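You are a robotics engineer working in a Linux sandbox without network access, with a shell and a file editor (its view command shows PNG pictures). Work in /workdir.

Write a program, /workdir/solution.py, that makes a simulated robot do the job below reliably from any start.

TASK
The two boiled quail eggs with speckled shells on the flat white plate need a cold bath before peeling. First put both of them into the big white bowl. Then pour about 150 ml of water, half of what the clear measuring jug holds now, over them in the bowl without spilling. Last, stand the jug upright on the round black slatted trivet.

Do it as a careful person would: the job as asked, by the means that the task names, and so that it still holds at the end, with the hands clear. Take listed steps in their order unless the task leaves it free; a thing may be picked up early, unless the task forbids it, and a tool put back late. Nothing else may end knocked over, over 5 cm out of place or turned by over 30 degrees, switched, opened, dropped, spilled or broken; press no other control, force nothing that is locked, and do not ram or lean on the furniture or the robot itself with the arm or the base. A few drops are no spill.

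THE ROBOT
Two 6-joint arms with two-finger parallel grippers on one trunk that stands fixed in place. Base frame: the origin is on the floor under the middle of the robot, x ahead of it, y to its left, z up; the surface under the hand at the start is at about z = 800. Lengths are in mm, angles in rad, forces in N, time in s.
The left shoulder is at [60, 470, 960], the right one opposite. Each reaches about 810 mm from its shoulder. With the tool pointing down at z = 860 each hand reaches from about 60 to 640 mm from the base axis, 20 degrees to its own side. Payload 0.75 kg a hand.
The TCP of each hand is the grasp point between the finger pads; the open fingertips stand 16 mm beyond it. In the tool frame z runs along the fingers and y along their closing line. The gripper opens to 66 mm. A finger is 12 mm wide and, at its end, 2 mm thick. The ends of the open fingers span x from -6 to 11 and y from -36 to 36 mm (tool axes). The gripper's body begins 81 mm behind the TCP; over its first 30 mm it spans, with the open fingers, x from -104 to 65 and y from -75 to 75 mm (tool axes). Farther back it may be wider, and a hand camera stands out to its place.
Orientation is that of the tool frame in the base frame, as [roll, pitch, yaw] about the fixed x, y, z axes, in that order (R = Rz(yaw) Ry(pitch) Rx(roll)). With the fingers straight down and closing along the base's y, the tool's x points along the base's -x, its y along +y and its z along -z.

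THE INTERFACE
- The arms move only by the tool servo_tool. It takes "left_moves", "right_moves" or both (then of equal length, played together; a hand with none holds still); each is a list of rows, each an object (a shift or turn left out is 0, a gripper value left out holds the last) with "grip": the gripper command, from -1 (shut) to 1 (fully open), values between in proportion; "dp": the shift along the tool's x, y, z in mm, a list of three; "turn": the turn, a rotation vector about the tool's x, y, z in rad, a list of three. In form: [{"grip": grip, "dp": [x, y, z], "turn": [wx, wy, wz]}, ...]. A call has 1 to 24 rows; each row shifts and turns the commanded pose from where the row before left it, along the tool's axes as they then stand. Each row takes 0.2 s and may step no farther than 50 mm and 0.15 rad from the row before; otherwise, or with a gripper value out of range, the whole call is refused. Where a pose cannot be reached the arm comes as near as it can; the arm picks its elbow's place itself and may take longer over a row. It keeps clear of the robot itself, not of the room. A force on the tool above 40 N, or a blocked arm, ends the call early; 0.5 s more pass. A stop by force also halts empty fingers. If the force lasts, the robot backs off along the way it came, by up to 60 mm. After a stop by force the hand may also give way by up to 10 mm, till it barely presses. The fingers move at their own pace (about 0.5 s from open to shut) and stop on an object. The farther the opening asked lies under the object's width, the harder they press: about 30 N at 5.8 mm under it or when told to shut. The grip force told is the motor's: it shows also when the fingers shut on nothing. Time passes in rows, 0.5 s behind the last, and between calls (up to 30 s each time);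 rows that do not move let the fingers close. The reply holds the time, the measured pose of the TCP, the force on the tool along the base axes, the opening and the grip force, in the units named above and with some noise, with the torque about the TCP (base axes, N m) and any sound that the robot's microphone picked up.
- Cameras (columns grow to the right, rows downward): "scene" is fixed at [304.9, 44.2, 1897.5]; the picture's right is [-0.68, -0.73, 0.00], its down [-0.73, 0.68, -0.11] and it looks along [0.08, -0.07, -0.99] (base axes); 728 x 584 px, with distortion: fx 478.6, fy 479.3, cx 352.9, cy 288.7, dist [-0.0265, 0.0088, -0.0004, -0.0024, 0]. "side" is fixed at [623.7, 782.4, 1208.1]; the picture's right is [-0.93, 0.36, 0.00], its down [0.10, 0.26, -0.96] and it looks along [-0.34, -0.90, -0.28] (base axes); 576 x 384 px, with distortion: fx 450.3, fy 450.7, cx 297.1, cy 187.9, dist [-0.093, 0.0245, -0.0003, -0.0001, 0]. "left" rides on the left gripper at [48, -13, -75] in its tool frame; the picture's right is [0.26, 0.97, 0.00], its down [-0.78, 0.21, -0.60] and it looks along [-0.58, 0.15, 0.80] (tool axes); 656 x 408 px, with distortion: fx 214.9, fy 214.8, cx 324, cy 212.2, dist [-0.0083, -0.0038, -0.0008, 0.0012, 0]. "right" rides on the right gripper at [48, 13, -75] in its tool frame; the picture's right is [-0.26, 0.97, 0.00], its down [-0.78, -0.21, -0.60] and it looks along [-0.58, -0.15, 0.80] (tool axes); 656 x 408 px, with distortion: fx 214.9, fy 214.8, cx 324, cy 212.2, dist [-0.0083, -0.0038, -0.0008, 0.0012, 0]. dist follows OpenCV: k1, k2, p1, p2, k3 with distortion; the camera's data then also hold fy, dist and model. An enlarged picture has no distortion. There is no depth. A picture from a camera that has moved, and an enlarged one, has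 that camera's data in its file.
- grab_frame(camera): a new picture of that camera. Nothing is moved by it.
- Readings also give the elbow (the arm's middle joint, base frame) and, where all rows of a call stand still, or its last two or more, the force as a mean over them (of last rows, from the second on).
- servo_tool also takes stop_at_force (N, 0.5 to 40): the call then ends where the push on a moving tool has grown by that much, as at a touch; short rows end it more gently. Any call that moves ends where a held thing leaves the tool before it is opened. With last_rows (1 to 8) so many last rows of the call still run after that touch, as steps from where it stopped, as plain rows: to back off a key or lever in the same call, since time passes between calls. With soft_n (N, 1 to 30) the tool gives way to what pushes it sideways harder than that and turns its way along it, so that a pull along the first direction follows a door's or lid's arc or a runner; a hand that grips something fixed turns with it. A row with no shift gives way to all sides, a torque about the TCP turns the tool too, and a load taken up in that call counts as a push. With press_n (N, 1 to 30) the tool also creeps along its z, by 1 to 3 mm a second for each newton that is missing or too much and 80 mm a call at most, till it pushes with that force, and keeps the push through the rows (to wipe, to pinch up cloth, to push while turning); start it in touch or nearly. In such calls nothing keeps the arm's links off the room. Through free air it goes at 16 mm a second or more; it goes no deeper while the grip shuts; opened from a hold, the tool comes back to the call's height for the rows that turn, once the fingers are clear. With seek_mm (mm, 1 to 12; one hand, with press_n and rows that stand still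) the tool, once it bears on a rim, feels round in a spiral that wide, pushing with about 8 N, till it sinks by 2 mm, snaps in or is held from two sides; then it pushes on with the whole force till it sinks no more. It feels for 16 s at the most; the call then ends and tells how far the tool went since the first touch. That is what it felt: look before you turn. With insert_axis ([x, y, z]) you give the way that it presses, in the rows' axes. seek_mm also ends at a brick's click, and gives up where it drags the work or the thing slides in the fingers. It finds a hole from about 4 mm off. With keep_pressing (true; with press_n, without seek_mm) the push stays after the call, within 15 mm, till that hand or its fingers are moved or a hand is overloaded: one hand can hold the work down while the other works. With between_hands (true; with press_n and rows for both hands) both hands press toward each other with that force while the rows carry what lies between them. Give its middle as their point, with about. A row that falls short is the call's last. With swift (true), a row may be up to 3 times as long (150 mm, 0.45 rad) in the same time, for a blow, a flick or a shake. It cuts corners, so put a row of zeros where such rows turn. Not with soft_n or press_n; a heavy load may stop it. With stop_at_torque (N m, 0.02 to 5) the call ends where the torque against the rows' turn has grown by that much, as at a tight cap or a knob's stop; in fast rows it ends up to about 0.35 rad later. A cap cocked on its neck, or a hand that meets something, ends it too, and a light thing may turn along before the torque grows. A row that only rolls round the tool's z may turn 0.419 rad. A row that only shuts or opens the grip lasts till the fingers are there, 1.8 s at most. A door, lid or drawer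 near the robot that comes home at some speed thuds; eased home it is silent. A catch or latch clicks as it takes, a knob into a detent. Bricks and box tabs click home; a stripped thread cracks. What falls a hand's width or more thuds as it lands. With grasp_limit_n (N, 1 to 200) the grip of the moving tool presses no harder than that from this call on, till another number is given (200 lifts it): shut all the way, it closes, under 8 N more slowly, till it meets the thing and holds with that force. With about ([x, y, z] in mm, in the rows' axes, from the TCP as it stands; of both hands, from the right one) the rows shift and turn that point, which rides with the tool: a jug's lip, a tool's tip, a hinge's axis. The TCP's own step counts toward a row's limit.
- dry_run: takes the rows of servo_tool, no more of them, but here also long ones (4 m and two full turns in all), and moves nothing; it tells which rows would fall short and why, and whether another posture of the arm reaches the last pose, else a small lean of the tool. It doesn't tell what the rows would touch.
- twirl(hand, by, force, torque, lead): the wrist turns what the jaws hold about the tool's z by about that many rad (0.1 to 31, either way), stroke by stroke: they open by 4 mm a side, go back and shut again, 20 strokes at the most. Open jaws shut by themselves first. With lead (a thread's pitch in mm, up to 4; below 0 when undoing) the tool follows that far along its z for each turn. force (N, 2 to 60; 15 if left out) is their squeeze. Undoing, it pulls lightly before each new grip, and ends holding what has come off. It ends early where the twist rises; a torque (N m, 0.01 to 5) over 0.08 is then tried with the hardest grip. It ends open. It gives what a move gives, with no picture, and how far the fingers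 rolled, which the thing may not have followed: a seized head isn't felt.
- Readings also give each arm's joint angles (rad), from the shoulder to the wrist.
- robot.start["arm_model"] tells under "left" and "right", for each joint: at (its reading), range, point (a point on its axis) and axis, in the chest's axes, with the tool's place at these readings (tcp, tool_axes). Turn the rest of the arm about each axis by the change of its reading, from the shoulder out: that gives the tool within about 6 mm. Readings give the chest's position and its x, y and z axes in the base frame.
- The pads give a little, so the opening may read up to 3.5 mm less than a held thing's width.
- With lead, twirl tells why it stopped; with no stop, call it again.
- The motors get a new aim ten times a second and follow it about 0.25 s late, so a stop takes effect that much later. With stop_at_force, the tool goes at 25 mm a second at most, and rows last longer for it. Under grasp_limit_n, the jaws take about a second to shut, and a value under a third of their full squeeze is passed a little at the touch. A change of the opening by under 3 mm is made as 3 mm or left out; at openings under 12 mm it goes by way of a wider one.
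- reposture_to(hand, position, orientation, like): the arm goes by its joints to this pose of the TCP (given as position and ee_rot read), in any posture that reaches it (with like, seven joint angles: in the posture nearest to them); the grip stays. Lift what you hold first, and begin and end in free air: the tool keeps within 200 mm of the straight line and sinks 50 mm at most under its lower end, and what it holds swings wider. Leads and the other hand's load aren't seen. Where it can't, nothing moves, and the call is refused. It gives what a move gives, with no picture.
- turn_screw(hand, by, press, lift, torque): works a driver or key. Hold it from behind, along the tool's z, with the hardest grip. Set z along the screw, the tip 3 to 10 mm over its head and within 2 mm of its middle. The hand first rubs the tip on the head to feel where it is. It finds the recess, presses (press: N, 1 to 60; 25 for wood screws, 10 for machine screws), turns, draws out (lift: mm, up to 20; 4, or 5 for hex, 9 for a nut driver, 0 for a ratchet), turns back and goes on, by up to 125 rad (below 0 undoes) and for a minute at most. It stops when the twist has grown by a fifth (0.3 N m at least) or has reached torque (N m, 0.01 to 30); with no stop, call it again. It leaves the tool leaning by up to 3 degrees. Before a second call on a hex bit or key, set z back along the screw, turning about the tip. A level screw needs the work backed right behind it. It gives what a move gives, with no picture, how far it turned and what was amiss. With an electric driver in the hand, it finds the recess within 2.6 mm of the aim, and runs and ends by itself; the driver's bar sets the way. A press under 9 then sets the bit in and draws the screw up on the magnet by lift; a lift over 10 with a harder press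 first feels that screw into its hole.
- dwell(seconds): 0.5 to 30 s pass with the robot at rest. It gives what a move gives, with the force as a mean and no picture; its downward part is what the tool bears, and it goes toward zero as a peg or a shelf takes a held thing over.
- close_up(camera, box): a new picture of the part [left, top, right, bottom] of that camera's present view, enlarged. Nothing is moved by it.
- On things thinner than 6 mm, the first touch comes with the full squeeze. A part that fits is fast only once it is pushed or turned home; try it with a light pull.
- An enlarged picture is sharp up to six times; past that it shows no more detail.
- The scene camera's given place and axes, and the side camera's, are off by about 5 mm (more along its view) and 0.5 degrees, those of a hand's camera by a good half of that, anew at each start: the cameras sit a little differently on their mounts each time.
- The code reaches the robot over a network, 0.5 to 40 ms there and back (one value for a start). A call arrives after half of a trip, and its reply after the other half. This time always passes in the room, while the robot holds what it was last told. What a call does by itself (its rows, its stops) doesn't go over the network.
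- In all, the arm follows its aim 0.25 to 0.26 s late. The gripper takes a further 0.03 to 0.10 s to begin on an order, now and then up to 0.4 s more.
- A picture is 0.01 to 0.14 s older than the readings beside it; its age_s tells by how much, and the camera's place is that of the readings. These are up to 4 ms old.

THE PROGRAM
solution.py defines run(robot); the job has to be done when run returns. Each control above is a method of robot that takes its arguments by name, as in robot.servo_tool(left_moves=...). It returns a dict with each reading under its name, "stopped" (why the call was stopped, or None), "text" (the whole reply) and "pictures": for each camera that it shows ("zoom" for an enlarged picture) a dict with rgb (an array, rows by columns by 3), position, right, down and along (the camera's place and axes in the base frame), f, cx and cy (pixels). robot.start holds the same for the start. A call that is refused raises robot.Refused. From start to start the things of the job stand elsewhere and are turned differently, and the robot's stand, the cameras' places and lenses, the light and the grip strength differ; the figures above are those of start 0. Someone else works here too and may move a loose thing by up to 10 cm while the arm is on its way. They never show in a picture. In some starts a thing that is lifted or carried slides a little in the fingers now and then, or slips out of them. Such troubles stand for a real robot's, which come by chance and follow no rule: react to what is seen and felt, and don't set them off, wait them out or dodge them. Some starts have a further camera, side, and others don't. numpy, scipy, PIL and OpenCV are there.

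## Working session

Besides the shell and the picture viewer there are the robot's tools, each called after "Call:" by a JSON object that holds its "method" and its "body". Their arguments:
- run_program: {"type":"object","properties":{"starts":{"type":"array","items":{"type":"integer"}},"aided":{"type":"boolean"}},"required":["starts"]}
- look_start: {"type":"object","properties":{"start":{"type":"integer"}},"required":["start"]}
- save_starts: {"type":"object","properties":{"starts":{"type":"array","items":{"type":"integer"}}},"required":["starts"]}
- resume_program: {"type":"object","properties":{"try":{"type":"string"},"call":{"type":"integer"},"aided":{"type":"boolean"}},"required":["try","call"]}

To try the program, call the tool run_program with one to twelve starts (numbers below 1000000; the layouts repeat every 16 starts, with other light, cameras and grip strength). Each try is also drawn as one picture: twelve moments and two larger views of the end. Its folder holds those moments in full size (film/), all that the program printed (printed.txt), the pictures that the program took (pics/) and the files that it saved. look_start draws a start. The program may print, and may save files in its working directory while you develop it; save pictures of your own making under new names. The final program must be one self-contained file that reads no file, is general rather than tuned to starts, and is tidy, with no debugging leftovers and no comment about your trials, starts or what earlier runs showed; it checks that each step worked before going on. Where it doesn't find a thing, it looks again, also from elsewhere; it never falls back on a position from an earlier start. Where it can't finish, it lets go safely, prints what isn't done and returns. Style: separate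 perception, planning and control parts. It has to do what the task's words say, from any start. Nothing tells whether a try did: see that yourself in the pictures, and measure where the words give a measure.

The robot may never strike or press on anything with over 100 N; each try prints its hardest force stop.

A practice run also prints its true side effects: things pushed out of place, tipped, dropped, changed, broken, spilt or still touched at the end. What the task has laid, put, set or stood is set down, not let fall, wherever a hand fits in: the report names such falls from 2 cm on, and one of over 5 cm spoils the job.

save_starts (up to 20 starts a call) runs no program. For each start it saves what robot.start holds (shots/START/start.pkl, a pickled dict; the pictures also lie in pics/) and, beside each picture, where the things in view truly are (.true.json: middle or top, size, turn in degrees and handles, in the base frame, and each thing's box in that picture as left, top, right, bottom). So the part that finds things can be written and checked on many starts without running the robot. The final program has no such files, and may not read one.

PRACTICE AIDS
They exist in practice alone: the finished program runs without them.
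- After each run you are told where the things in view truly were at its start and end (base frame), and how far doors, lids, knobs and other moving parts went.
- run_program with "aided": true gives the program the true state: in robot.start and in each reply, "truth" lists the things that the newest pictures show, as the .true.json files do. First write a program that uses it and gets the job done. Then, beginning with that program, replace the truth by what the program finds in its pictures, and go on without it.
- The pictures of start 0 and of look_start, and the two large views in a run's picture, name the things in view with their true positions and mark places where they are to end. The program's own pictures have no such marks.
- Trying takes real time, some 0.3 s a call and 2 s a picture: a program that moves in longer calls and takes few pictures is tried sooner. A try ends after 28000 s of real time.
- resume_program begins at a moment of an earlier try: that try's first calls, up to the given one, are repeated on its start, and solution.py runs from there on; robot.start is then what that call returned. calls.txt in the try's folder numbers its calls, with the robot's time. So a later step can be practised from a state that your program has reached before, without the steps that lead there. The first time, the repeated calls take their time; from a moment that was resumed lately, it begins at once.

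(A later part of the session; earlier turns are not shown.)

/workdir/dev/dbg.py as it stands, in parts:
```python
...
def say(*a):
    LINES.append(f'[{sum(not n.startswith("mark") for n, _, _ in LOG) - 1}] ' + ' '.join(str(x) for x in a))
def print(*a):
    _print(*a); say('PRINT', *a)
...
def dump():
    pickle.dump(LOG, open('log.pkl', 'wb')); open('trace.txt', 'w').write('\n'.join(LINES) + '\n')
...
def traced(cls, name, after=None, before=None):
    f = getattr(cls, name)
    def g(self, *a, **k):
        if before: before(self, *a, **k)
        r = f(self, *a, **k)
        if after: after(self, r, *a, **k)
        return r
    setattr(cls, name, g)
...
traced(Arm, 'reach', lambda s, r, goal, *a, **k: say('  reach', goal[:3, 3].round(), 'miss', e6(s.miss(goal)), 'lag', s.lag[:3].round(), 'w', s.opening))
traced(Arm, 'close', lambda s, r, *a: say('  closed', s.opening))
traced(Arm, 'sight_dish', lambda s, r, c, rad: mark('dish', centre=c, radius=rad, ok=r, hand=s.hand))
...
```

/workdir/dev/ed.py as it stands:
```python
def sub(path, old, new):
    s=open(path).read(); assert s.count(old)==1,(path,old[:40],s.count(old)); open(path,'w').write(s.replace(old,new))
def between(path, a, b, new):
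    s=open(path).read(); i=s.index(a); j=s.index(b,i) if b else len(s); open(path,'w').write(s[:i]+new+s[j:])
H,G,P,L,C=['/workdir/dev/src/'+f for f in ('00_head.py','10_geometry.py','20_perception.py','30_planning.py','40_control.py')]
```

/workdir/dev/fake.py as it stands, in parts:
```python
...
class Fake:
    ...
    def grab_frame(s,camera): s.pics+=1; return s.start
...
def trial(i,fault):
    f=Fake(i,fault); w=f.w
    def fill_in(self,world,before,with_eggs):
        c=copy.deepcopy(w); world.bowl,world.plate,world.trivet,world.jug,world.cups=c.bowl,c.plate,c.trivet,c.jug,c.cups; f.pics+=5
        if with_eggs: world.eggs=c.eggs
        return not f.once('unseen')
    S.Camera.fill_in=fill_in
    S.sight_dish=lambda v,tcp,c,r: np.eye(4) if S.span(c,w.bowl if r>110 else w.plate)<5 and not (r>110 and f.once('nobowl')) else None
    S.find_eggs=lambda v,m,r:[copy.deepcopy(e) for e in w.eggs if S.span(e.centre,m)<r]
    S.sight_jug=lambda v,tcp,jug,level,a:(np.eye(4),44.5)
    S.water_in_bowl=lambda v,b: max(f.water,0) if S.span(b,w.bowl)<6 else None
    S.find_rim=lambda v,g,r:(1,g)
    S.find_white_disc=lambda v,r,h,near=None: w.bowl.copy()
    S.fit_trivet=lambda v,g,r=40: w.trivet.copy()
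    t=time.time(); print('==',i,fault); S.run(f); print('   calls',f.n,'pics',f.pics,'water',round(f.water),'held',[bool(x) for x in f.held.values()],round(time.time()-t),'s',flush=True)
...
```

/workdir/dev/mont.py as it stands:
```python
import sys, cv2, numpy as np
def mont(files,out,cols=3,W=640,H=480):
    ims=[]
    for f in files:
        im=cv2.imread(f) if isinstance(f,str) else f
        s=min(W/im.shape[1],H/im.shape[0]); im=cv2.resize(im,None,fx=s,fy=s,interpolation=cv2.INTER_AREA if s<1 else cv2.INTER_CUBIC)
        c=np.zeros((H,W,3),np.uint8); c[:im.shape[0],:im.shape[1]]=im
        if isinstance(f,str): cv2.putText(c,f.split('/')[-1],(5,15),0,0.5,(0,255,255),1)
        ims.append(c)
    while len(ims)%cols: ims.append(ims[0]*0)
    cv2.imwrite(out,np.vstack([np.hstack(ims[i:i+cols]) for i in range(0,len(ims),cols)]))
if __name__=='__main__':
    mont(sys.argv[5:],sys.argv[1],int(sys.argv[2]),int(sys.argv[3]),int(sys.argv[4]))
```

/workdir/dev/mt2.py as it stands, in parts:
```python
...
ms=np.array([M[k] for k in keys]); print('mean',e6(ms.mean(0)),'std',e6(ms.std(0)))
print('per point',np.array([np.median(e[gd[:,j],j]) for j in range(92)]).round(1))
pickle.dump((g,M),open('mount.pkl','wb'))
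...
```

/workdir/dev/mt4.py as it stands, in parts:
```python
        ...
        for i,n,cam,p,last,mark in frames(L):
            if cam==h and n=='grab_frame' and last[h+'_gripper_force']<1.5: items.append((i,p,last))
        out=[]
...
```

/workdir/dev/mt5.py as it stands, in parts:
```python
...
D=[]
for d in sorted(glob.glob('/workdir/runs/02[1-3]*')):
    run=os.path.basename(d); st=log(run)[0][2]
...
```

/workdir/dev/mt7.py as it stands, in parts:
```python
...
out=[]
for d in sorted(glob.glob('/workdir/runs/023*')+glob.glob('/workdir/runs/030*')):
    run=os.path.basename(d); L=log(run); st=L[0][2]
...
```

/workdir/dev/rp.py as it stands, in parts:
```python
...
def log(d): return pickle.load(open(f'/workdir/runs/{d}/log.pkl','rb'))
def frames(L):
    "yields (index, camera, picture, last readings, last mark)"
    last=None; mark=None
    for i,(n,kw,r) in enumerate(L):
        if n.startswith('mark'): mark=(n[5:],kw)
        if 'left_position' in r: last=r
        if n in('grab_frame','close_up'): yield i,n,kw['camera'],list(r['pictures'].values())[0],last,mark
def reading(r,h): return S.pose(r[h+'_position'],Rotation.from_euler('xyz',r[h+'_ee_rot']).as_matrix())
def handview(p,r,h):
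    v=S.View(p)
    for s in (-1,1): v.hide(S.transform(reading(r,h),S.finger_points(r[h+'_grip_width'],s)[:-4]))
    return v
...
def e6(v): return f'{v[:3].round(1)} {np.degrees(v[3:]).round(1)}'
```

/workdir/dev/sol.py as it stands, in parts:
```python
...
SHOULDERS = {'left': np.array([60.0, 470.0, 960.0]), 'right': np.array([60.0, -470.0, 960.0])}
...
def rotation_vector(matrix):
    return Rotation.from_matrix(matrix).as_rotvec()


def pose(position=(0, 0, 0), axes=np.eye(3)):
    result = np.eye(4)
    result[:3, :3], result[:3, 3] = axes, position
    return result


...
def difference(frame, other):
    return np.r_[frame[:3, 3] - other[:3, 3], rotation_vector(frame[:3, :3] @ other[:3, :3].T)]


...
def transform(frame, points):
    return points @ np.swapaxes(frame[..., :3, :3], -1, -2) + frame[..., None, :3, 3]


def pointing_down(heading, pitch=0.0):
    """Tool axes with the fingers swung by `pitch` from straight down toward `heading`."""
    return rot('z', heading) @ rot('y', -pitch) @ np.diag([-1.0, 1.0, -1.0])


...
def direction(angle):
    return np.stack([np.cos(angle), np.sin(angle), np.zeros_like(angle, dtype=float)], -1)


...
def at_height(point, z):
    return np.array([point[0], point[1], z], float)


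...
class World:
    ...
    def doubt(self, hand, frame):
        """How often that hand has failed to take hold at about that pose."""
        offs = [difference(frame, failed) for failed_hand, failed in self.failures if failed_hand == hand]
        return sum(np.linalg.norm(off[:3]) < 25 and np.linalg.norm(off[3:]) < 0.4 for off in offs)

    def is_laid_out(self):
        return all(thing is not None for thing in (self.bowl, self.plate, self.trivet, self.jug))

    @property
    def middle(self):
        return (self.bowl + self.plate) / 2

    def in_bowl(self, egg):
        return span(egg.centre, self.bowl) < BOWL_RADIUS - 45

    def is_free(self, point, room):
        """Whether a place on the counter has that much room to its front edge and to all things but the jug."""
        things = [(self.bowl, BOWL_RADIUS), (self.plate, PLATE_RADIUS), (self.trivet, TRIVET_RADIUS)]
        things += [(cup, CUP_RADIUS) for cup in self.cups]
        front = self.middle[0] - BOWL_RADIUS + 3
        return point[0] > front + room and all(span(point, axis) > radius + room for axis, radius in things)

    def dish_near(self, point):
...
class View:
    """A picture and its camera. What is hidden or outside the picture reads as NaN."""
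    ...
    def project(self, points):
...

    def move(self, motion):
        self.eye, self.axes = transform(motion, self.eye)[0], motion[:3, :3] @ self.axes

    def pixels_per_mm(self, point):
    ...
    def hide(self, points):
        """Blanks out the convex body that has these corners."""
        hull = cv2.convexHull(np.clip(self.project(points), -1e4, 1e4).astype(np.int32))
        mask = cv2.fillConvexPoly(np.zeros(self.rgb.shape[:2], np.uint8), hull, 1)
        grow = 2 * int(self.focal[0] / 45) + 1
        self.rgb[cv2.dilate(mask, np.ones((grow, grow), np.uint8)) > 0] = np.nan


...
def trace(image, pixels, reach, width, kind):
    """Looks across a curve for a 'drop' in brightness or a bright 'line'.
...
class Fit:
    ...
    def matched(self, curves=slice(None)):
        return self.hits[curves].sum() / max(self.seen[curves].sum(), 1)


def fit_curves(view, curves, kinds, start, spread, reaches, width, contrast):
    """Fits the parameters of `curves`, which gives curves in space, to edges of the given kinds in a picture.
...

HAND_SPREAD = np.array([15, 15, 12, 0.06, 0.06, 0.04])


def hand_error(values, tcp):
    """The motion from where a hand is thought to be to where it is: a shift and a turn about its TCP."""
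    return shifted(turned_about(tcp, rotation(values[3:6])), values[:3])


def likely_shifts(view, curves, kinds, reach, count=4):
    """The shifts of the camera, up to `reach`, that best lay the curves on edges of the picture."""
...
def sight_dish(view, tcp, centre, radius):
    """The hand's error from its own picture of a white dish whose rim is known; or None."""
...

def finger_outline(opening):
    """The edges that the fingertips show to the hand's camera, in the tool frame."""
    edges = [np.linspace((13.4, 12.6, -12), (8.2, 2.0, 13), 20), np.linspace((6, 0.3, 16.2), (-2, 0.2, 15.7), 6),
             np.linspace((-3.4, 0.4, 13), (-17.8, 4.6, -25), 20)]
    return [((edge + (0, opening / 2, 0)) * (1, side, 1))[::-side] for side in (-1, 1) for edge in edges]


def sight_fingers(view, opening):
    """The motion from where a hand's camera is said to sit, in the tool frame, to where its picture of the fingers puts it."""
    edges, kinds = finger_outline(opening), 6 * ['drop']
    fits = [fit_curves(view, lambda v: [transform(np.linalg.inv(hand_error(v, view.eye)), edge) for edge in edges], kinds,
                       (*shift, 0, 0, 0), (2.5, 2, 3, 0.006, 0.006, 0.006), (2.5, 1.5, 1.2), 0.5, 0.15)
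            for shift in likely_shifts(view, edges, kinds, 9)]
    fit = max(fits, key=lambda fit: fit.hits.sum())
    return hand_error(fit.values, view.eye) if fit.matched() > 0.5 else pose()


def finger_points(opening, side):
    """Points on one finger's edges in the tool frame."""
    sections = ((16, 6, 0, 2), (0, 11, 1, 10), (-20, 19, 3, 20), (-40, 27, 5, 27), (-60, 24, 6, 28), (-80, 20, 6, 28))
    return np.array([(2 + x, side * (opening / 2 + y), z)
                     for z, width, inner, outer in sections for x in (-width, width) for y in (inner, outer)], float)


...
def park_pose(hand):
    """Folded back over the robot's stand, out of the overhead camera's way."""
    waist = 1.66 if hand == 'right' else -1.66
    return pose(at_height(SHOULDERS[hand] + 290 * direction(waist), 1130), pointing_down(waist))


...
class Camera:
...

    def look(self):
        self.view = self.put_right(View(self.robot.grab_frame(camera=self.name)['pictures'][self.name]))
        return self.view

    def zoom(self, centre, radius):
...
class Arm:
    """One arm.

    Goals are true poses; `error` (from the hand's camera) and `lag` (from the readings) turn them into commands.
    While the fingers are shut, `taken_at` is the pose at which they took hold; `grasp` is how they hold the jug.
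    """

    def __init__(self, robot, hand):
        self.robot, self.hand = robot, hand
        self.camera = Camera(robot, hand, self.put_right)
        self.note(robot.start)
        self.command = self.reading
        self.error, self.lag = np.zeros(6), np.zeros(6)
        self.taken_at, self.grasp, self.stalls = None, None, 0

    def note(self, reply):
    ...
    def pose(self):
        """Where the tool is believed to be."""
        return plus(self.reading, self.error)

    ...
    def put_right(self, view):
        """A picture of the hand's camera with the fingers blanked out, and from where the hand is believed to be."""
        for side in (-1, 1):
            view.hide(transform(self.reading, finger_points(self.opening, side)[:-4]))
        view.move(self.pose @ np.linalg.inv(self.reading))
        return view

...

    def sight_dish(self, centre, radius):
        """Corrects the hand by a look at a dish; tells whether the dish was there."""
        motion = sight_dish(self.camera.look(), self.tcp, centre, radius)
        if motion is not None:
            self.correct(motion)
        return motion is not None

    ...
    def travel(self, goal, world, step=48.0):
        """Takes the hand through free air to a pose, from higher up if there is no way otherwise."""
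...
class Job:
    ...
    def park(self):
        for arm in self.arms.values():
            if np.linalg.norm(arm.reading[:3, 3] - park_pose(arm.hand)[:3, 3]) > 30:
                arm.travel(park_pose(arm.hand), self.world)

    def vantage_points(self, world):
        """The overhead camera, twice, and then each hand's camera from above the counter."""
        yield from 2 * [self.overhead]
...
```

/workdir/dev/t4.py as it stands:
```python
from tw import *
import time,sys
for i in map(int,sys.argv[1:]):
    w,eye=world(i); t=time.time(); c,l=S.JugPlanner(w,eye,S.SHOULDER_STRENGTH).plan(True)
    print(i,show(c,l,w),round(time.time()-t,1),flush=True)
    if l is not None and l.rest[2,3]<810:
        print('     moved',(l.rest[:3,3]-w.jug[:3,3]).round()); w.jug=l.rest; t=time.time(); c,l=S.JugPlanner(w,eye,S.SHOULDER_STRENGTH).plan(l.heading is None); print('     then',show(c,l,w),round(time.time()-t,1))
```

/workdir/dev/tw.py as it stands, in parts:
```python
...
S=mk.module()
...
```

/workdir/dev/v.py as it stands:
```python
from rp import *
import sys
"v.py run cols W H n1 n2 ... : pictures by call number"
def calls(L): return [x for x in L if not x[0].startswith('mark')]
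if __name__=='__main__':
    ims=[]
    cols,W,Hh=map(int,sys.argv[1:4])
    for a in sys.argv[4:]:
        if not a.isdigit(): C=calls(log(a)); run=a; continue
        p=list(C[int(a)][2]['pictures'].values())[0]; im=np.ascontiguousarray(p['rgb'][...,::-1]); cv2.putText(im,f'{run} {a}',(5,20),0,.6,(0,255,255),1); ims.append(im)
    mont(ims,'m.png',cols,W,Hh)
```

```bash
cd /workdir/dev; cat > mt8.py <<'E'
from rp import *
import glob,os
for d in sorted(glob.glob('/workdir/runs/023*')):
    run=os.path.basename(d); L=log(run); st=L[0][2]
    for hand in ('left','right'):
        D=[(S.View(st['pictures'][hand]),reading(st,hand))]+[(S.View(p),reading(r,h)) for i,n,h,p,r,mark in frames(L) if h==hand and n=='grab_frame']
        if len(D)<5: continue
        A=np.vstack([np.c_[T[:3,:3],np.eye(3)] for v,T in D]); b=np.concatenate([v.eye-T[:3,3] for v,T in D])
        x=np.linalg.lstsq(A,b,rcond=None)[0]
        rv=np.degrees([S.rotation_vector(D[0][1][:3,:3].T@D[0][0].axes@(T[:3,:3].T@v.axes).T) for v,T in D])
        print(run,hand,len(D),'seat',x[:3],'bias',x[3:],'res',abs(A@x-b).max().round(2),'rot',abs(rv).max(0))
L=log('023_start58'); prev=None
for i,n,h,p,r,mark in frames(L):
    if h=='left':
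        v=S.View(p)
        if n=='close_up': print(v.eye-prev.eye,np.degrees(S.rotation_vector(v.axes@prev.axes.T)),v.middle,v.size); 
        else: prev=v
    if i>260: break
E
python mt8.py | head -40
```

```text
023_start48 left 7 seat [ 48.19 -12.86 -74.33] bias [-0.65  1.29  0.  ] res 0.36 rot [0.08 0.09 0.06]
023_start49 left 11 seat [ 48.23 -12.68 -74.8 ] bias [-0.37  1.11 -0.42] res 0.41 rot [0.16 0.08 0.07]
023_start49 right 5 seat [ 48.42  12.85 -74.53] bias [0.24 0.92 1.33] res 0.29 rot [0.13 0.08 0.1 ]
023_start50 right 6 seat [ 48.32  12.71 -74.65] bias [ 0.39 -0.35  0.81] res 0.39 rot [0.1  0.06 0.1 ]
023_start51 left 7 seat [ 48.41 -12.78 -73.79] bias [0.99 0.96 0.47] res 0.4 rot [0.16 0.08 0.03]
023_start52 left 7 seat [ 48.06 -12.67 -75.66] bias [-1.31  0.72 -1.44] res 0.52 rot [0.14 0.19 0.16]
023_start53 left 9 seat [ 48.26 -12.68 -74.7 ] bias [ 0.36  1.4  -0.27] res 0.23 rot [0.14 0.09 0.08]
023_start54 right 6 seat [ 48.25  12.67 -74.61] bias [0.5  0.33 1.12] res 0.21 rot [0.09 0.14 0.08]
023_start55 left 7 seat [ 48.16 -12.92 -74.02] bias [ 1.55 -0.5   0.19] res 0.29 rot [0.14 0.26 0.09]
023_start56 right 11 seat [ 48.16  12.77 -74.54] bias [-0.83 -0.29  1.25] res 0.36 rot [0.22 0.24 0.15]
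023_start57 left 7 seat [ 48.61 -12.89 -72.23] bias [-0.21 -1.66  1.78] res 0.27 rot [0.09 0.1  0.03]
023_start58 left 34 seat [ 47.85 -12.96 -74.06] bias [0.84 0.4  0.3 ] res 0.62 rot [0.11 0.08 0.17]
023_start58 right 39 seat [ 47.85  12.97 -74.74] bias [ 0.38 -0.68  0.82] res 0.64 rot [0.1  0.11 0.25]
023_start63 left 7 seat [ 48.92 -13.08 -73.79] bias [-0.99  0.3  -0.23] res 0.44 rot [0.24 0.21 0.09]
[ 0.1 -0.1  0.3] [-0.02 -0.07  0.02] [1459.3  199.8] [656 412]
[ 0.2 -0.1  0.3] [-0.02 -0.07  0.02] [221.1 371.2] [656 412]
[ 0.2 -0.1  0.3] [-0.02 -0.08  0.02] [-159.2  395.7] [656 412]
[ 0.2 -0.1  0.3] [-0.02 -0.08  0.02] [395.2 375.7] [656 412]
[ 0.2 -0.1  0.4] [-0.03 -0.09  0.03] [188.4 298.7] [656 412]
[ 0.3 -0.1  0.4] [-0.03 -0.1   0.03] [ 63.  380.6] [656 412]
[ 0.3 -0.1  0.4] [-0.03 -0.1   0.03] [517.1 389.3] [656 412]
[ 0.4 -0.1  0.4] [-0.03 -0.11  0.03] [244.9 267.7] [656 412]
[ 0.4 -0.1  0.5] [-0.04 -0.12  0.03] [ 34.9 394.1] [656 412]
[-0.1  0.   0.2] [-0.01 -0.02 -0.01] [ 808.9 -227.8] [656 412]
[-0.1  0.   0.2] [-0.01 -0.02 -0.01] [ 774.6 -153.8] [656 412]
[-0.1  0.   0.2] [-0.01 -0.02 -0.01] [970.5 -53.2] [656 412]
[-0.1 -0.1  0.3] [-0.01 -0.02 -0.01] [ 672.1 -318.6] [656 412]
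[-0.1 -0.1  0.3] [-0.01 -0.03 -0.02] [326.1 212.8] [656 412]
[-0.1 -0.1  0.3] [-0.01 -0.03 -0.02] [256.6 255.4] [656 412]
[-0.1 -0.1  0.3] [-0.01 -0.03 -0.02] [124.8 340. ] [656 412]
[-0.1 -0.1  0.4] [-0.01 -0.03 -0.02] [ 44.7 388.4] [656 412]
[-0.1 -0.1  0.4] [-0.01 -0.03 -0.02] [218.2 279.9] [656 412]
[-0.1 -0.1  0.2] [-0.03 -0.   -0.02] [-225.2 -339.2] [656 412]
[-0.1 -0.1  0.2] [-0.03 -0.   -0.02] [ -70.8 -244.1] [656 412]
[-0.1 -0.1  0.2] [-0.03 -0.   -0.02] [-76.6 470.4] [656 412]
[-0.1 -0.1  0.3] [-0.03 -0.   -0.02] [-319.8  396.4] [656 412]
[-0.1 -0.1  0.3] [-0.03 -0.   -0.03] [112.5 348.6] [656 412]
[-0.1 -0.1  0.3] [-0.04  0.   -0.03] [-20.8 365.2] [656 412]
[-0.1 -0.1  0.4] [-0.04  0.   -0.03] [326.1 212.8] [656 412]
[-0.1 -0.1  0.4] [-0.04 -0.   -0.04] [-350.9  209.4] [656 412]
```

```bash
cd /workdir/dev; cat > mt9.py <<'E'
"bundle adjustment of the finger outline on pictures with a bright backdrop"
from rp import *
import glob,os,copy
def seated(p,st,h):
    v=S.View(p); v.axes=reading(st,h)[:3,:3].T@S.View(st['pictures'][h]).axes; v.eye=np.array([48.3,12.7*(1 if h=='right' else -1),-74.6]); return v
def moved(m,v,c): return S.transform(np.linalg.inv(S.hand_error(m,v.eye)),c)
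def curves(g,opening):
    out=[]
    for side in (-1,1):
        up=np.linspace((g[2],g[3],-12),(g[0],g[1],13),20); tip=np.linspace((6,g[4],g[5]),(-2,g[10],g[11]),6); low=np.linspace((g[6],g[7],13),(g[8],g[9],-25),20)
        out+=[((c+(0,opening/2,0))*(1,side,1))[::-side] for c in (up,tip,low)]
    return out
g=np.array([8.19,2.04,13.37,12.58,0.34,16.22,-3.37,0.42,-17.76,4.55,0.16,15.71]); g0=g.copy()
SP=np.array([2.5,2,3,.006,.006,.006])
data=[];M={}
for d in sorted(glob.glob('/workdir/runs/030*'))+sorted(glob.glob('/workdir/runs/02[1-3]*')):
    run=os.path.basename(d); L=log(run); st=L[0][2]
    for h in ('left','right'):
        items=[(st['pictures'][h],st)]+[(p,last) for i,n,cam,p,last,mark in frames(L) if cam==h and n=='grab_frame' and last[h+'_gripper_force']<1.5][:7]
        for p,r in items:
            v=seated(p,st,h); o=r[h+'_grip_width']
            if o<40: continue
            cs=curves(g,o)
            f=max((S.fit_curves(v,lambda m:[moved(m,v,c) for c in cs],6*['drop'],(*s,0,0,0),SP,(2.5,1.5,1.2),0.5,0.12) for s in S.likely_shifts(v,cs,6*['drop'],9,2)),key=lambda f:f.hits.sum())
            if f.matched()>0.88:
                k=(run[4:],h); data.append((k,v,o)); M.setdefault(k,f.values)
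                print(run,h,o,round(f.matched(),2),S.hand_error(f.values,v.eye)[:3,3].round(1),flush=True)
keys=sorted(M); print(len(data),len(keys))
for it,reach in enumerate((2.5,1.5,1.2,1.0)):
    obs=[]
    for k,v,o in data:
        cs=[moved(M[k],v,c) for c in curves(g,o)]
        tr=[S.trace(v.tone,v.project(c),reach*2.2,1.0,'drop') for c in cs]
        f,n,s=(np.concatenate(x) for x in zip(*tr)); good=np.nan_to_num(s)>0.15
        obs.append((np.nan_to_num(f),n,good))
    def miss(gg,m,v,o,ob):
        f,n,good=ob; return good*((v.project(moved(m,v,np.vstack(curves(gg,o))))-f)*n).sum(1)
    n=12+6*len(keys)
    for _ in range(4):
        A=np.zeros((n,n)); b=np.zeros(n); sl=max(reach/3,0.4)
        for (k,v,o),ob in zip(data,obs):
            x=np.r_[g,M[k]]; st=np.r_[np.full(15,.01),np.full(3,1e-4)]
            e=miss(g,M[k],v,o,ob); J=np.array([(miss((x+d)[:12],(x+d)[12:],v,o,ob)-e)/d.sum() for d in np.diag(st)]).T
            w=0.25/sl**2/(1+(e/sl)**2); idx=np.r_[:12,12+6*keys.index(k)+np.arange(6)]
            A[np.ix_(idx,idx)]+=J.T@(w[:,None]*J); b[idx]+=J.T@(w*e)
        x=np.r_[g,np.ravel([M[k] for k in keys])]; pr=1/np.r_[np.full(12,4.),np.tile(SP,len(keys))]**2; pr[[4,10]]=4; pr[[5,11]]=1
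        x-=np.linalg.solve(A+np.diag(pr),b+pr*(x-np.r_[g0,np.zeros(n-12)]))
        g=x[:12]; M=dict(zip(keys,x[12:].reshape(-1,6)))
    e=np.array([miss(g,M[k],v,o,ob) for (k,v,o),ob in zip(data,obs)]); gd=np.array([ob[2] for ob in obs])
    print(reach,g,'good',gd.mean().round(2),'med',np.median(abs(e[gd])).round(2),flush=True)
ms=np.array([M[k] for k in keys]); print('mean',e6(ms.mean(0)),'std',e6(ms.std(0)))
print('per point',np.array([np.median(e[gd[:,j],j]) for j in range(92)]).round(1))
pickle.dump((g,M),open('mount2.pkl','wb'))
E
python mt9.py | sort -t_ -k2,2 -s | awk '{k=$1; sub(/^[0-9]+_/,"",k); if ($2=="left"||$2=="right") {a[k" "$2]=a[k" "$2]" | "$3" "$4" "$5$6" "$7" "$8} else print} END{for(k in a) print k a[k]}' | sort | cut -c1-250
```

```text
 -0.   0.  -0.  -0.  -0.  -0.   0.   0.   0.   0.  -0.  -0.   0.   0. ]
 -0.  -0.  -0.  -0.  -0.  -0.  -0.   0.   0.   0.   0.   0.  -0.  -0.  -0.   0.   0.  -0.   0.  -0.  -0.  -0.   0.  -0.   0.   0.   0.  -0.3  0.3  0.  -0.  -0.  -0.   0.   0.   0.   0.  -0.  -0.
1.0 [  8.79   3.25  14.02  13.62   0.33  16.39  -2.64   0.5  -16.22   4.21   0.24  15.68] good 0.95 med 0.01
1.2 [  8.8    3.23  14.02  13.62   0.32  16.36  -2.64   0.5  -16.24   4.23   0.24  15.7 ] good 0.96 med 0.01
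1.5 [  8.79   3.28  14.02  13.62   0.33  16.39  -2.61   0.48 -16.22   4.21   0.21  15.66] good 0.96 med 0.03
2.5 [  8.76   3.3   14.01  13.63   0.33  16.23  -2.64   0.49 -16.3    4.25   0.17  15.85] good 0.97 med 0.13
71 37
mean [-0.   0.1 -0. ] [-0. -0.  0.] std [2.3 1.6 3. ] [0.1 0.1 0.2]
per point [ 0.  -0.   0.  -0.   0.   0.   0.  -0.  -0.   0.   0.   0.   0.   0.   0.   0.   0.   0.  -0.  -0.  -0.  -0.  -0.   0.   0.  -0.3  0.  -0.  -0.  -0.  -0.   0.  -0.  -0.   0.   0.  -0.  -0.  -0.
start1 left | 43.8 0.99 [-1.60.5 -1.4]  | 44.1 0.99 [-1.60.5 -1.5] 
start1 right | 66.0 1.0 [-0.10.5 -0.2] 
start32 left | 44.0 0.88 [-0.6-1.4 -3.2]  | 44.0 0.89 [-2.70.7 3. ]
start34 left | 44.0 0.92 [-0.7-2.8 -1.3]  | 65.9 1.0 [-0.7-2.8 -1.2] 
start34 right | 43.7 0.88 [2.8 -1.7 -1.7] | 65.9 0.91 [-0.-5.3 6.7]  | 65.9 1.0 [2.7 -1.8 -1.2]
start37 left | 43.6 0.89 [-2.70.4 -1.6]  | 43.9 1.0 [-2.60.4 -1.8]  | 66.0 1.0 [-2.60.4 -2. ]
start37 right | 66.0 0.91 [-0.7-1.7 3.9]  | 66.0 0.91 [-0.7-1.7 3.9]  | 66.0 0.99 [-0.7-1.7 3.8]  | 66.0 1.0 [-0.7-1.6 3.9] 
start38 left | 43.9 0.92 [-1.9-1. 0.5] 
start4 left | 44.5 0.91 [0.4 0.7 -1.1]
start40 left | 44.0 0.98 [1.4 -0.1 -4.2]
start41 left | 43.9 0.99 [-1.33.3 1.4] 
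start41 right | 66.0 0.9 [2.5 -1.5 -2.2]
start42 left | 44.0 0.92 [-3.4.9 4.8]  | 66.0 1.0 [-2.94.9 4.6] 
start42 right | 44.0 0.89 [-3.90.5 5.8]  | 66.0 0.96 [-3.90.4 5.9]  | 66.0 0.97 [-3.90.4 5.6] 
start43 left | 43.9 0.98 [0.9 -0.8 -1.6]
start44 left | 66.0 1.0 [-2.60.3 1.9] 
start44 right | 66.0 0.9 [1.8 0. -1.9] | 66.0 0.9 [1.8 0. -1.9] | 66.0 0.99 [1.8 0.2 -2. | 66.0 1.0 [1.8 0.1 -2.1]
start45 left | 44.0 0.92 [-0.9-1.4 3.5] 
start45 right | 66.0 0.99 [-4.7-1.4 2.3] 
start46 left | 43.8 0.99 [-1.0.3 -2. ] | 44.0 1.0 [-1.0.3 -1.9] 
start46 right | 65.9 0.9 [0.50.7 7.1] 
start49 left | 43.5 0.99 [1.1 1.1 -4.8] | 44.1 0.95 [1.3 1. -5.2] | 44.1 1.0 [1.4 1. -5.2]
start49 right | 66.1 1.0 [-1.43. -1.1] 
start5 left | 43.5 0.88 [-5.64.6 7.8]  | 44.1 0.99 [-2.92.2 -0.3] 
start5 right | 66.0 0.89 [-2.1-0.8 2.6] 
start50 left | 44.1 0.9 [-2.3.2 -2.3] 
start53 left | 44.0 0.97 [-1.90.3 1.2] 
start53 right | 65.9 0.91 [1.5 -1.4 -2.7]
start55 left | 43.9 0.99 [-1.21. -2.1]  | 44.2 1.0 [-1.10.9 -2.2]  | 66.0 1.0 [-1.11. -2.3] 
start55 right | 66.0 0.88 [-0.5-1.3 2. ] | 66.0 0.88 [-0.5-1.3 2. ] | 66.0 0.92 [-0.4-1.2 1.9]  | 66.0 0.98 [-0.5-1.2 2.1] 
start56 left | 65.9 1.0 [3.7 -1.7 -5.1]
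start56 right | 43.8 0.92 [-1.6-2.2 -4.7]  | 65.9 0.96 [-1.6-2.3 -4.8]  | 65.9 1.0 [-1.6-2.4 -4.9] 
start57 left | 66.0 1.0 [-1.43. -4.8] 
start57 right | 66.0 0.88 [-7.0.3 2.8]  | 66.0 1.0 [-7.10.4 3.2] 
start63 left | 44.0 0.99 [-4.7-2. -2.7]  | 44.2 0.98 [-4.6-2. -3. ] | 66.0 1.0 [-4.8-1.9 -2.4] 
start63 right | 66.0 0.93 [3.4 -1.4 -2.8] | 66.0 0.93 [3.4 -1.4 -2.8] | 66.0 1.0 [3.4 -1.2 -2.8] | 66.0 1.0 [3.5 -1.3 -3.
start7 left | 44.0 0.98 [-0.8-0.5 0. ] | 44.0 0.99 [-0.7-0.5 0. ]
```

```bash
cd /workdir/dev; python - <<'E'
from ed import *
between(P,'def finger_outline','def finger_points','''def finger_outline(opening):
    """The edges that the fingertips show to the hand's camera, in the tool frame."""
    edges = [np.linspace((14.0, 13.6, -12), (8.8, 3.2, 13), 20), np.linspace((6, 0.3, 16.4), (-2, 0.2, 15.7), 6),
             np.linspace((-2.6, 0.5, 13), (-16.2, 4.2, -25), 20)]
    return [((edge + (0, opening / 2, 0)) * (1, side, 1))[::-side] for side in (-1, 1) for edge in edges]


def sight_fingers(view, opening):
    """The error of a camera's place in the tool frame, from its picture of the open fingers; or None."""
    edges, kinds = finger_outline(opening), 6 * ['drop']
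    fit = max((fit_curves(view, lambda v: [transform(np.linalg.inv(hand_error(v, view.eye)), edge) for edge in edges],
                          kinds, (*shift, 0, 0, 0), SEAT_SPREAD, (2.5, 1.5, 1.2), 0.5, 0.12)
               for shift in likely_shifts(view, edges, kinds, 9)), key=lambda fit: fit.hits.sum())
    return hand_error(fit.values, view.eye) if fit.matched() > 0.9 else None


''')
sub(P,'''HAND_SPREAD = np.array([15, 15, 12, 0.06, 0.06, 0.04])
''','''HAND_SPREAD = np.array([15, 15, 12, 0.06, 0.06, 0.04])
SEAT_SPREAD = np.array([2.5, 2, 3, 0.006, 0.006, 0.006])
''')
sub(P,'''    def move(self, motion):
        self.eye, self.axes = transform(motion, self.eye)[0], motion[:3, :3] @ self.axes
''','''    @property
    def frame(self):
        return pose(self.eye, self.axes)

    def place(self, frame):
        self.eye, self.axes = frame[:3, 3], frame[:3, :3]
''')
sub(L,'''    """Folded back over the robot's stand, out of the overhead camera's way."""
    waist = 1.66 if hand == 'right' else -1.66
    return pose(at_height(SHOULDERS[hand] + 290 * direction(waist), 1130), pointing_down(waist))''','''    """Folded back out of the overhead camera's way; the hand's camera has the robot's stand behind the fingers."""
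    side = 1 if hand == 'right' else -1
    return pose(at_height(SHOULDERS[hand] + 290 * direction(1.66 * side), 1130), pointing_down(2.86 * side))''')
sub(C,'''    def look(self):
        self.view = self.put_right(View(self.robot.grab_frame(camera=self.name)['pictures'][self.name]))
        return self.view
''','''    def grab(self):
        return View(self.robot.grab_frame(camera=self.name)['pictures'][self.name])

    def look(self):
        self.view = self.put_right(self.grab())
        return self.view
''')
sub(C,'''    While the fingers are shut, `taken_at` is''','''    `seat` is the camera's pose in the tool frame.
    While the fingers are shut, `taken_at` is''')
sub(C,'''        self.command = self.reading
        self.error, self.lag = np.zeros(6), np.zeros(6)
        self.taken_at, self.grasp''','''        self.command = self.reading
        self.seat, self.seat_is_checked = np.linalg.inv(self.reading) @ self.camera.view.frame, False
        self.error, self.lag = np.zeros(6), np.zeros(6)
        self.taken_at, self.grasp''')
between(C,'''        for side in (-1, 1):
            view.hide''','''    def sight_dish(self''','''        view.place(self.pose @ self.seat)
        for side in (-1, 1):
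            view.hide(transform(self.pose, finger_points(self.opening, side)[:-4]))
        return view

    def check_seat(self):
        """Corrects the camera's seat by where it sees the open fingers."""
        view = self.camera.grab()
        view.place(self.seat)
        motion = sight_fingers(view, self.opening)
        if motion is not None:
            self.seat, self.seat_is_checked = motion @ self.seat, True

    def correct(self, motion):
        """Takes over an error that the hand's last picture has shown."""
        self.error = difference(motion @ self.pose, self.reading)
        self.camera.view.place(self.pose @ self.seat)

''')
sub(C,'''                arm.travel(park_pose(arm.hand), self.world)
''','''                arm.travel(park_pose(arm.hand), self.world)
                if not arm.seat_is_checked:
                    arm.check_seat()
''')
sub('dbg.py',"traced(Arm, 'close',","traced(Arm, 'check_seat', lambda s, r: say('  seat', s.hand, s.seat_is_checked, (s.seat[:3, 3]-(48.3, 12.7*(1 if s.hand=='right' else -1), -74.6)).round(1)))\ntraced(Arm, 'close',")
sub('rp.py',"def handview","S.View.move=lambda v,m: v.place(m@v.frame)\ndef handview")
sub('fake.py',"    S.find_rim=","    S.sight_fingers=lambda v,o: np.eye(4)\n    S.find_rim=")
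E
python - <<'E'
import sys; sys.path.insert(0,'/workdir/dev')
from rp import *
import glob,os
for d in sorted(glob.glob('/workdir/runs/030*')):
    run=os.path.basename(d); L=log(run); st=L[0][2]; out=[]
    for i,n,h,p,r,mark in list(frames(L))[1::2]:
        seat=np.linalg.inv(reading(st,h))@S.View(st['pictures'][h]).frame
        v=S.View(p); v.place(seat); m=S.sight_fingers(v,r[h+'_grip_width'])
        out.append(None if m is None else ((m@seat)[:3,3]-(48.3,12.7*(1 if h=='right' else -1),-74.6)).round(1))
    print(run,*out)
E
cd /workdir/dev; python fake.py 7 '7,lift' | tail -30; python t4.py 0 2 4 6 9 10 12
```

```text
030_start34 [ 0.4 -2.7 -1.2] [ 3.5 -1.9 -1.2]
030_start37 [-1.5  0.7 -1.9] [ 0.2 -1.6  4.1]
030_start42 [-2.2  4.9  4.6] [-3.2  0.6  5.9]
030_start44 [-1.8  0.5  2. ] [ 2.7  0.2 -1.8]
030_start55 [-0.3  0.9 -2.1] [ 0.5 -1.2  2.1]
030_start56 [ 4.6 -1.7 -4.9] [-0.6 -2.5 -4.6]
030_start57 [-0.5  2.8 -4.6] [-6.2  0.4  3.1]
030_start63 [-3.9 -1.8 -2.4] [ 4.3 -1.4 -2.7]
== 7 {}
   egg let go [382. -60. 823.] from bowl 23
   egg let go [358. -20. 823.] from bowl 23
   jug let go [ 598. -108.  818.] gap 0
Done, with about 151 ml in the bowl.
   calls 119 pics 63 water 151 held [False, False] 4 s
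== 7 {'lift': 1}
   egg let go [382. -60. 823.] from bowl 23
   egg let go [358. -20. 823.] from bowl 23
   FAULT lift
Looking again, because the right arm was stopped.
   jug let go [ 339. -310.  800.] gap 0
   jug let go [ 598. -108.  818.] gap 0
Done, with about 151 ml in the bowl.
   calls 149 pics 70 water 151 held [False, False] 8 s
0 cost 1.95 right side 1 pitch 0.87 skew 0.0 flip True pour 15 restyaw -20 off 0 h 935.0 0.4
2 cost 2.38 right side -1 pitch 0.87 skew 0.0 flip False pour 75 restyaw 80 off 0 h 935.0 0.6
4 cost 1.83 right side -1 pitch 0.87 skew 0.0 flip False pour 90 restyaw 60 off 0 h 935.0 1.2
6 cost 1.33 right side 1 pitch 0.87 skew 0.0 flip False pour 15 restyaw -30 off 0 h 935.0 2.6
9 cost 3.69 right side 1 pitch 0.96 skew 0.12 flip False pour 15 restyaw 0 off 0 h 873.0 7.5
10 cost 2.68 right side -1 pitch 0.96 skew 0.0 flip False pour 75 restyaw 60 off 0 h 935.0 2.3
12 cost 3.21 right side 1 pitch 1.08 skew 0.12 flip False pour 30 restyaw -10 off 0 h 935.0 2.4
```

```bash
cd /workdir/dev; cat j4.py; python j4.py 023_start58 023_start49; grep -n "PLAN\|error\|PRINT\|closed\|held\|before" /workdir/runs/023_start49/trace.txt | sed -n 8,60p | cut -c1-200
```

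```text
from v import *
import sys
def jug_looks(run):
    L=log(run); last=None
    for i,(n,kw,r) in enumerate(L):
        if 'left_position' in r: last=r
        if n=='mark:jug':
            h=kw['hand']; p=L[i+1][2]['pictures'][h]; rd=reading(last,h); v=handview(p,last,h); bel=S.plus(rd,kw['error']); v.move(bel@np.linalg.inv(rd))
            yield kw,p,v,rd,bel
if __name__=='__main__':
  orig=S.fit_curves; fits=[]
  def fc(*a,**k): f=orig(*a,**k); fits.append(f); return f
  S.fit_curves=fc
  ims=[]
  for run in sys.argv[1:]:
    for kw,p,v,rd,bel in jug_looks(run):
        jug=kw['world']['jug']; r=S.sight_jug(v,bel[:3,3],jug,44.5,kw['afresh']); f=max(fits,key=lambda f:f.hits.sum()); fits.clear()
        mo=S.hand_error(f.values,bel[:3,3])
        print(run,r is not None,e6(S.difference(mo@bel,rd)),f.values[6].round(1),f'view {f.in_view():.2f} all {f.matched():.2f} handle {f.matched(S.HANDLE_CURVES):.2f}',f.hits)
        v.move(mo); im=cv2.resize(bgr(S.View(p),g=.75),None,fx=2,fy=2,interpolation=cv2.INTER_CUBIC)
        for cu in S.jug_curves(jug,v.eye,f.values[6]):
            for q in v.project(cu): cv2.circle(im,tuple(np.clip(q*2+.5,-9,9999).round().astype(int)),1,(0,255,0),-1)
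        ims.append(im[:520])
  mont(ims,'m.png',2,1000,400)
023_start58 False [  7.5   1.4 -18.5] [-2.5 -2.   2.1] 47.2 view 0.69 all 0.48 handle 0.26 [89  2  2  9  5  0  0  0  0  0  6]
023_start58 True [ 1.7 -8.3 -1.6] [-3.3  0.5  3.6] 40.8 view 0.70 all 0.56 handle 0.50 [85 11  0 20  5  0  0  0  0  0 12]
023_start58 True [ 1.4 -6.9 -5. ] [-2.9 -0.   3.7] 43.6 view 0.37 all 0.57 handle 0.46 [ 3  2  2 12  8  6  0 11  4  9 15]
023_start58 True [-3.4  1.3 -6.5] [-3.5 -0.8  0.1] 43.1 view 0.70 all 0.60 handle 0.54 [95  1 14 15 10  0  0  0  0  0  9]
023_start58 True [-0.4 -2.6 -6.3] [-3.1 -0.5  2.4] 43.3 view 0.36 all 0.58 handle 0.57 [ 5  0  2 20 10  4  0  4  4  8 15]
023_start49 True [-13.8  10.2   1.9] [-2.1 -1.7 -1.1] 42.1 view 0.69 all 0.68 handle 0.76 [102   8  10  12  14   0   2   0   0   0  12]
023_start49 True [-9.3  6.5  0.7] [-1.2 -2.2 -0.7] 43.9 view 0.51 all 0.76 handle 0.62 [ 0  0  4 20 19  5 13 12 18 25 17]
023_start49 True [-15.9 -11.4   1.1] [-0.2 -1.   1.5] 44.3 view 0.73 all 0.50 handle 0.45 [83  3 13 12  1  0  5  0  0  0  8]
023_start49 True [-13.4  -4.    0.3] [ 0.1 -1.5  1.5] 45.1 view 0.50 all 0.53 handle 0.39 [ 0  8  2 13  2  5 14  3 11 14 18]
023_start49 True [-4.4  3.6 -0.5] [-2.   2.3  0.4] 46.3 view 0.83 all 0.60 handle 0.50 [106   9   2  12  12   0   5   6   0   8  11]
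023_start49 False [-6.4  4.3  1.8] [-1.9  1.9  0.6] 45.5 view 0.53 all 0.23 handle 0.34 [0 1 9 3 9 3 4 1 4 3 4]
023_start49 True [-2.6  6.2  1.7] [-1.5  2.5 -0.8] 44.9 view 0.86 all 0.61 handle 0.47 [103   3   3  16  12   0   2  10   2  14  14]
023_start49 True [4.6 9.3 2.3] [-1.6  1.6 -0.2] 43.9 view 0.58 all 0.61 handle 0.37 [11  4  1 19  3  1 14  9 28 20 11]
35:[72]   error right [-13.8  10.2   1.9] [-2.1 -1.7 -1.1] at [ 189.  -84. 1073.]
39:[75]   error right [-9.3  6.5  0.7] [-1.2 -2.2 -0.7] at [271. -64. 925.]
42:[81]   closed 9.9
50:[90]   before [-9.3  6.5  0.7] [-1.2 -2.2 -0.7]
51:[91]   held [-6.6 16.4  0.7] [-1.2 -2.2 -0.7] | jug off [  0.   1. -12.] tilt true 4 bel 0.7 dyaw 3
57:[111] PLAN 4.98 HandleGrasp(hand='right', side=1, pitch=0.96, skew=0.0, flip=False) pour None rest [352. -49. 800.] 0 h 935.0
58:[114]   error right [-15.4 -11.4   1.1] [-0.2 -0.9  1.6] at [ 282. -205. 1073.]
62:[118]   error right [-12.2  -3.4  -0.8] [ 0.7 -1.1  2. ] at [ 281. -119.  922.]
65:[124]   closed 9.6
73:[133]   before [-12.2  -3.4  -0.8] [ 0.7 -1.1  2. ]
74:[134]   held [-9.5  2.5 -0.8] [ 0.7 -1.1  2. ] | jug off [9. 2. 0.] tilt true 1 bel 0.5 dyaw 1
80:[156] PLAN 2.97 HandleGrasp(hand='left', side=-1, pitch=0.87, skew=0.12, flip=False) pour -15 rest [607. 126. 818.] 70 h 873.0
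81:[159]   error left [-4.2  3.4 -0.9] [-2.1  2.3  0.4] at [ 242.   73. 1078.]
88:[167] PRINT Looking again, because the jug is not to be seen where it was.
90:[173] PLAN 4.18 HandleGrasp(hand='left', side=-1, pitch=0.87, skew=0.12, flip=False) pour -15 rest [607. 126. 818.] 70 h 873.0
91:[176]   error left [-2.5  5.8  1.1] [-1.6  2.5 -0.8] at [ 243.   76. 1078.]
95:[180]   error left [4.8 9.2 2.4] [-1.7  1.7 -0.2] at [262.   3. 931.]
98:[185]   closed 9.3
102:[189]   before [4.8 9.2 2.4] [-1.7  1.7 -0.2]
103:[190]   held [ 2.8 15.2  2.4] [-1.7  1.7 -0.2] | jug off [5. 5. 0.] tilt true 4 bel 2.6 dyaw 9
125:[243]   before [ 2.8 15.2  2.4] [-1.7  1.7 -0.2]
126:[244]   held [-11.3  14.7   2.4] [-1.7  1.7 -0.2] | jug off [ -2.   4. -10.] tilt true 8 bel 0.1 dyaw 8
133:[263] PRINT Done, with about 155 ml in the bowl.
```

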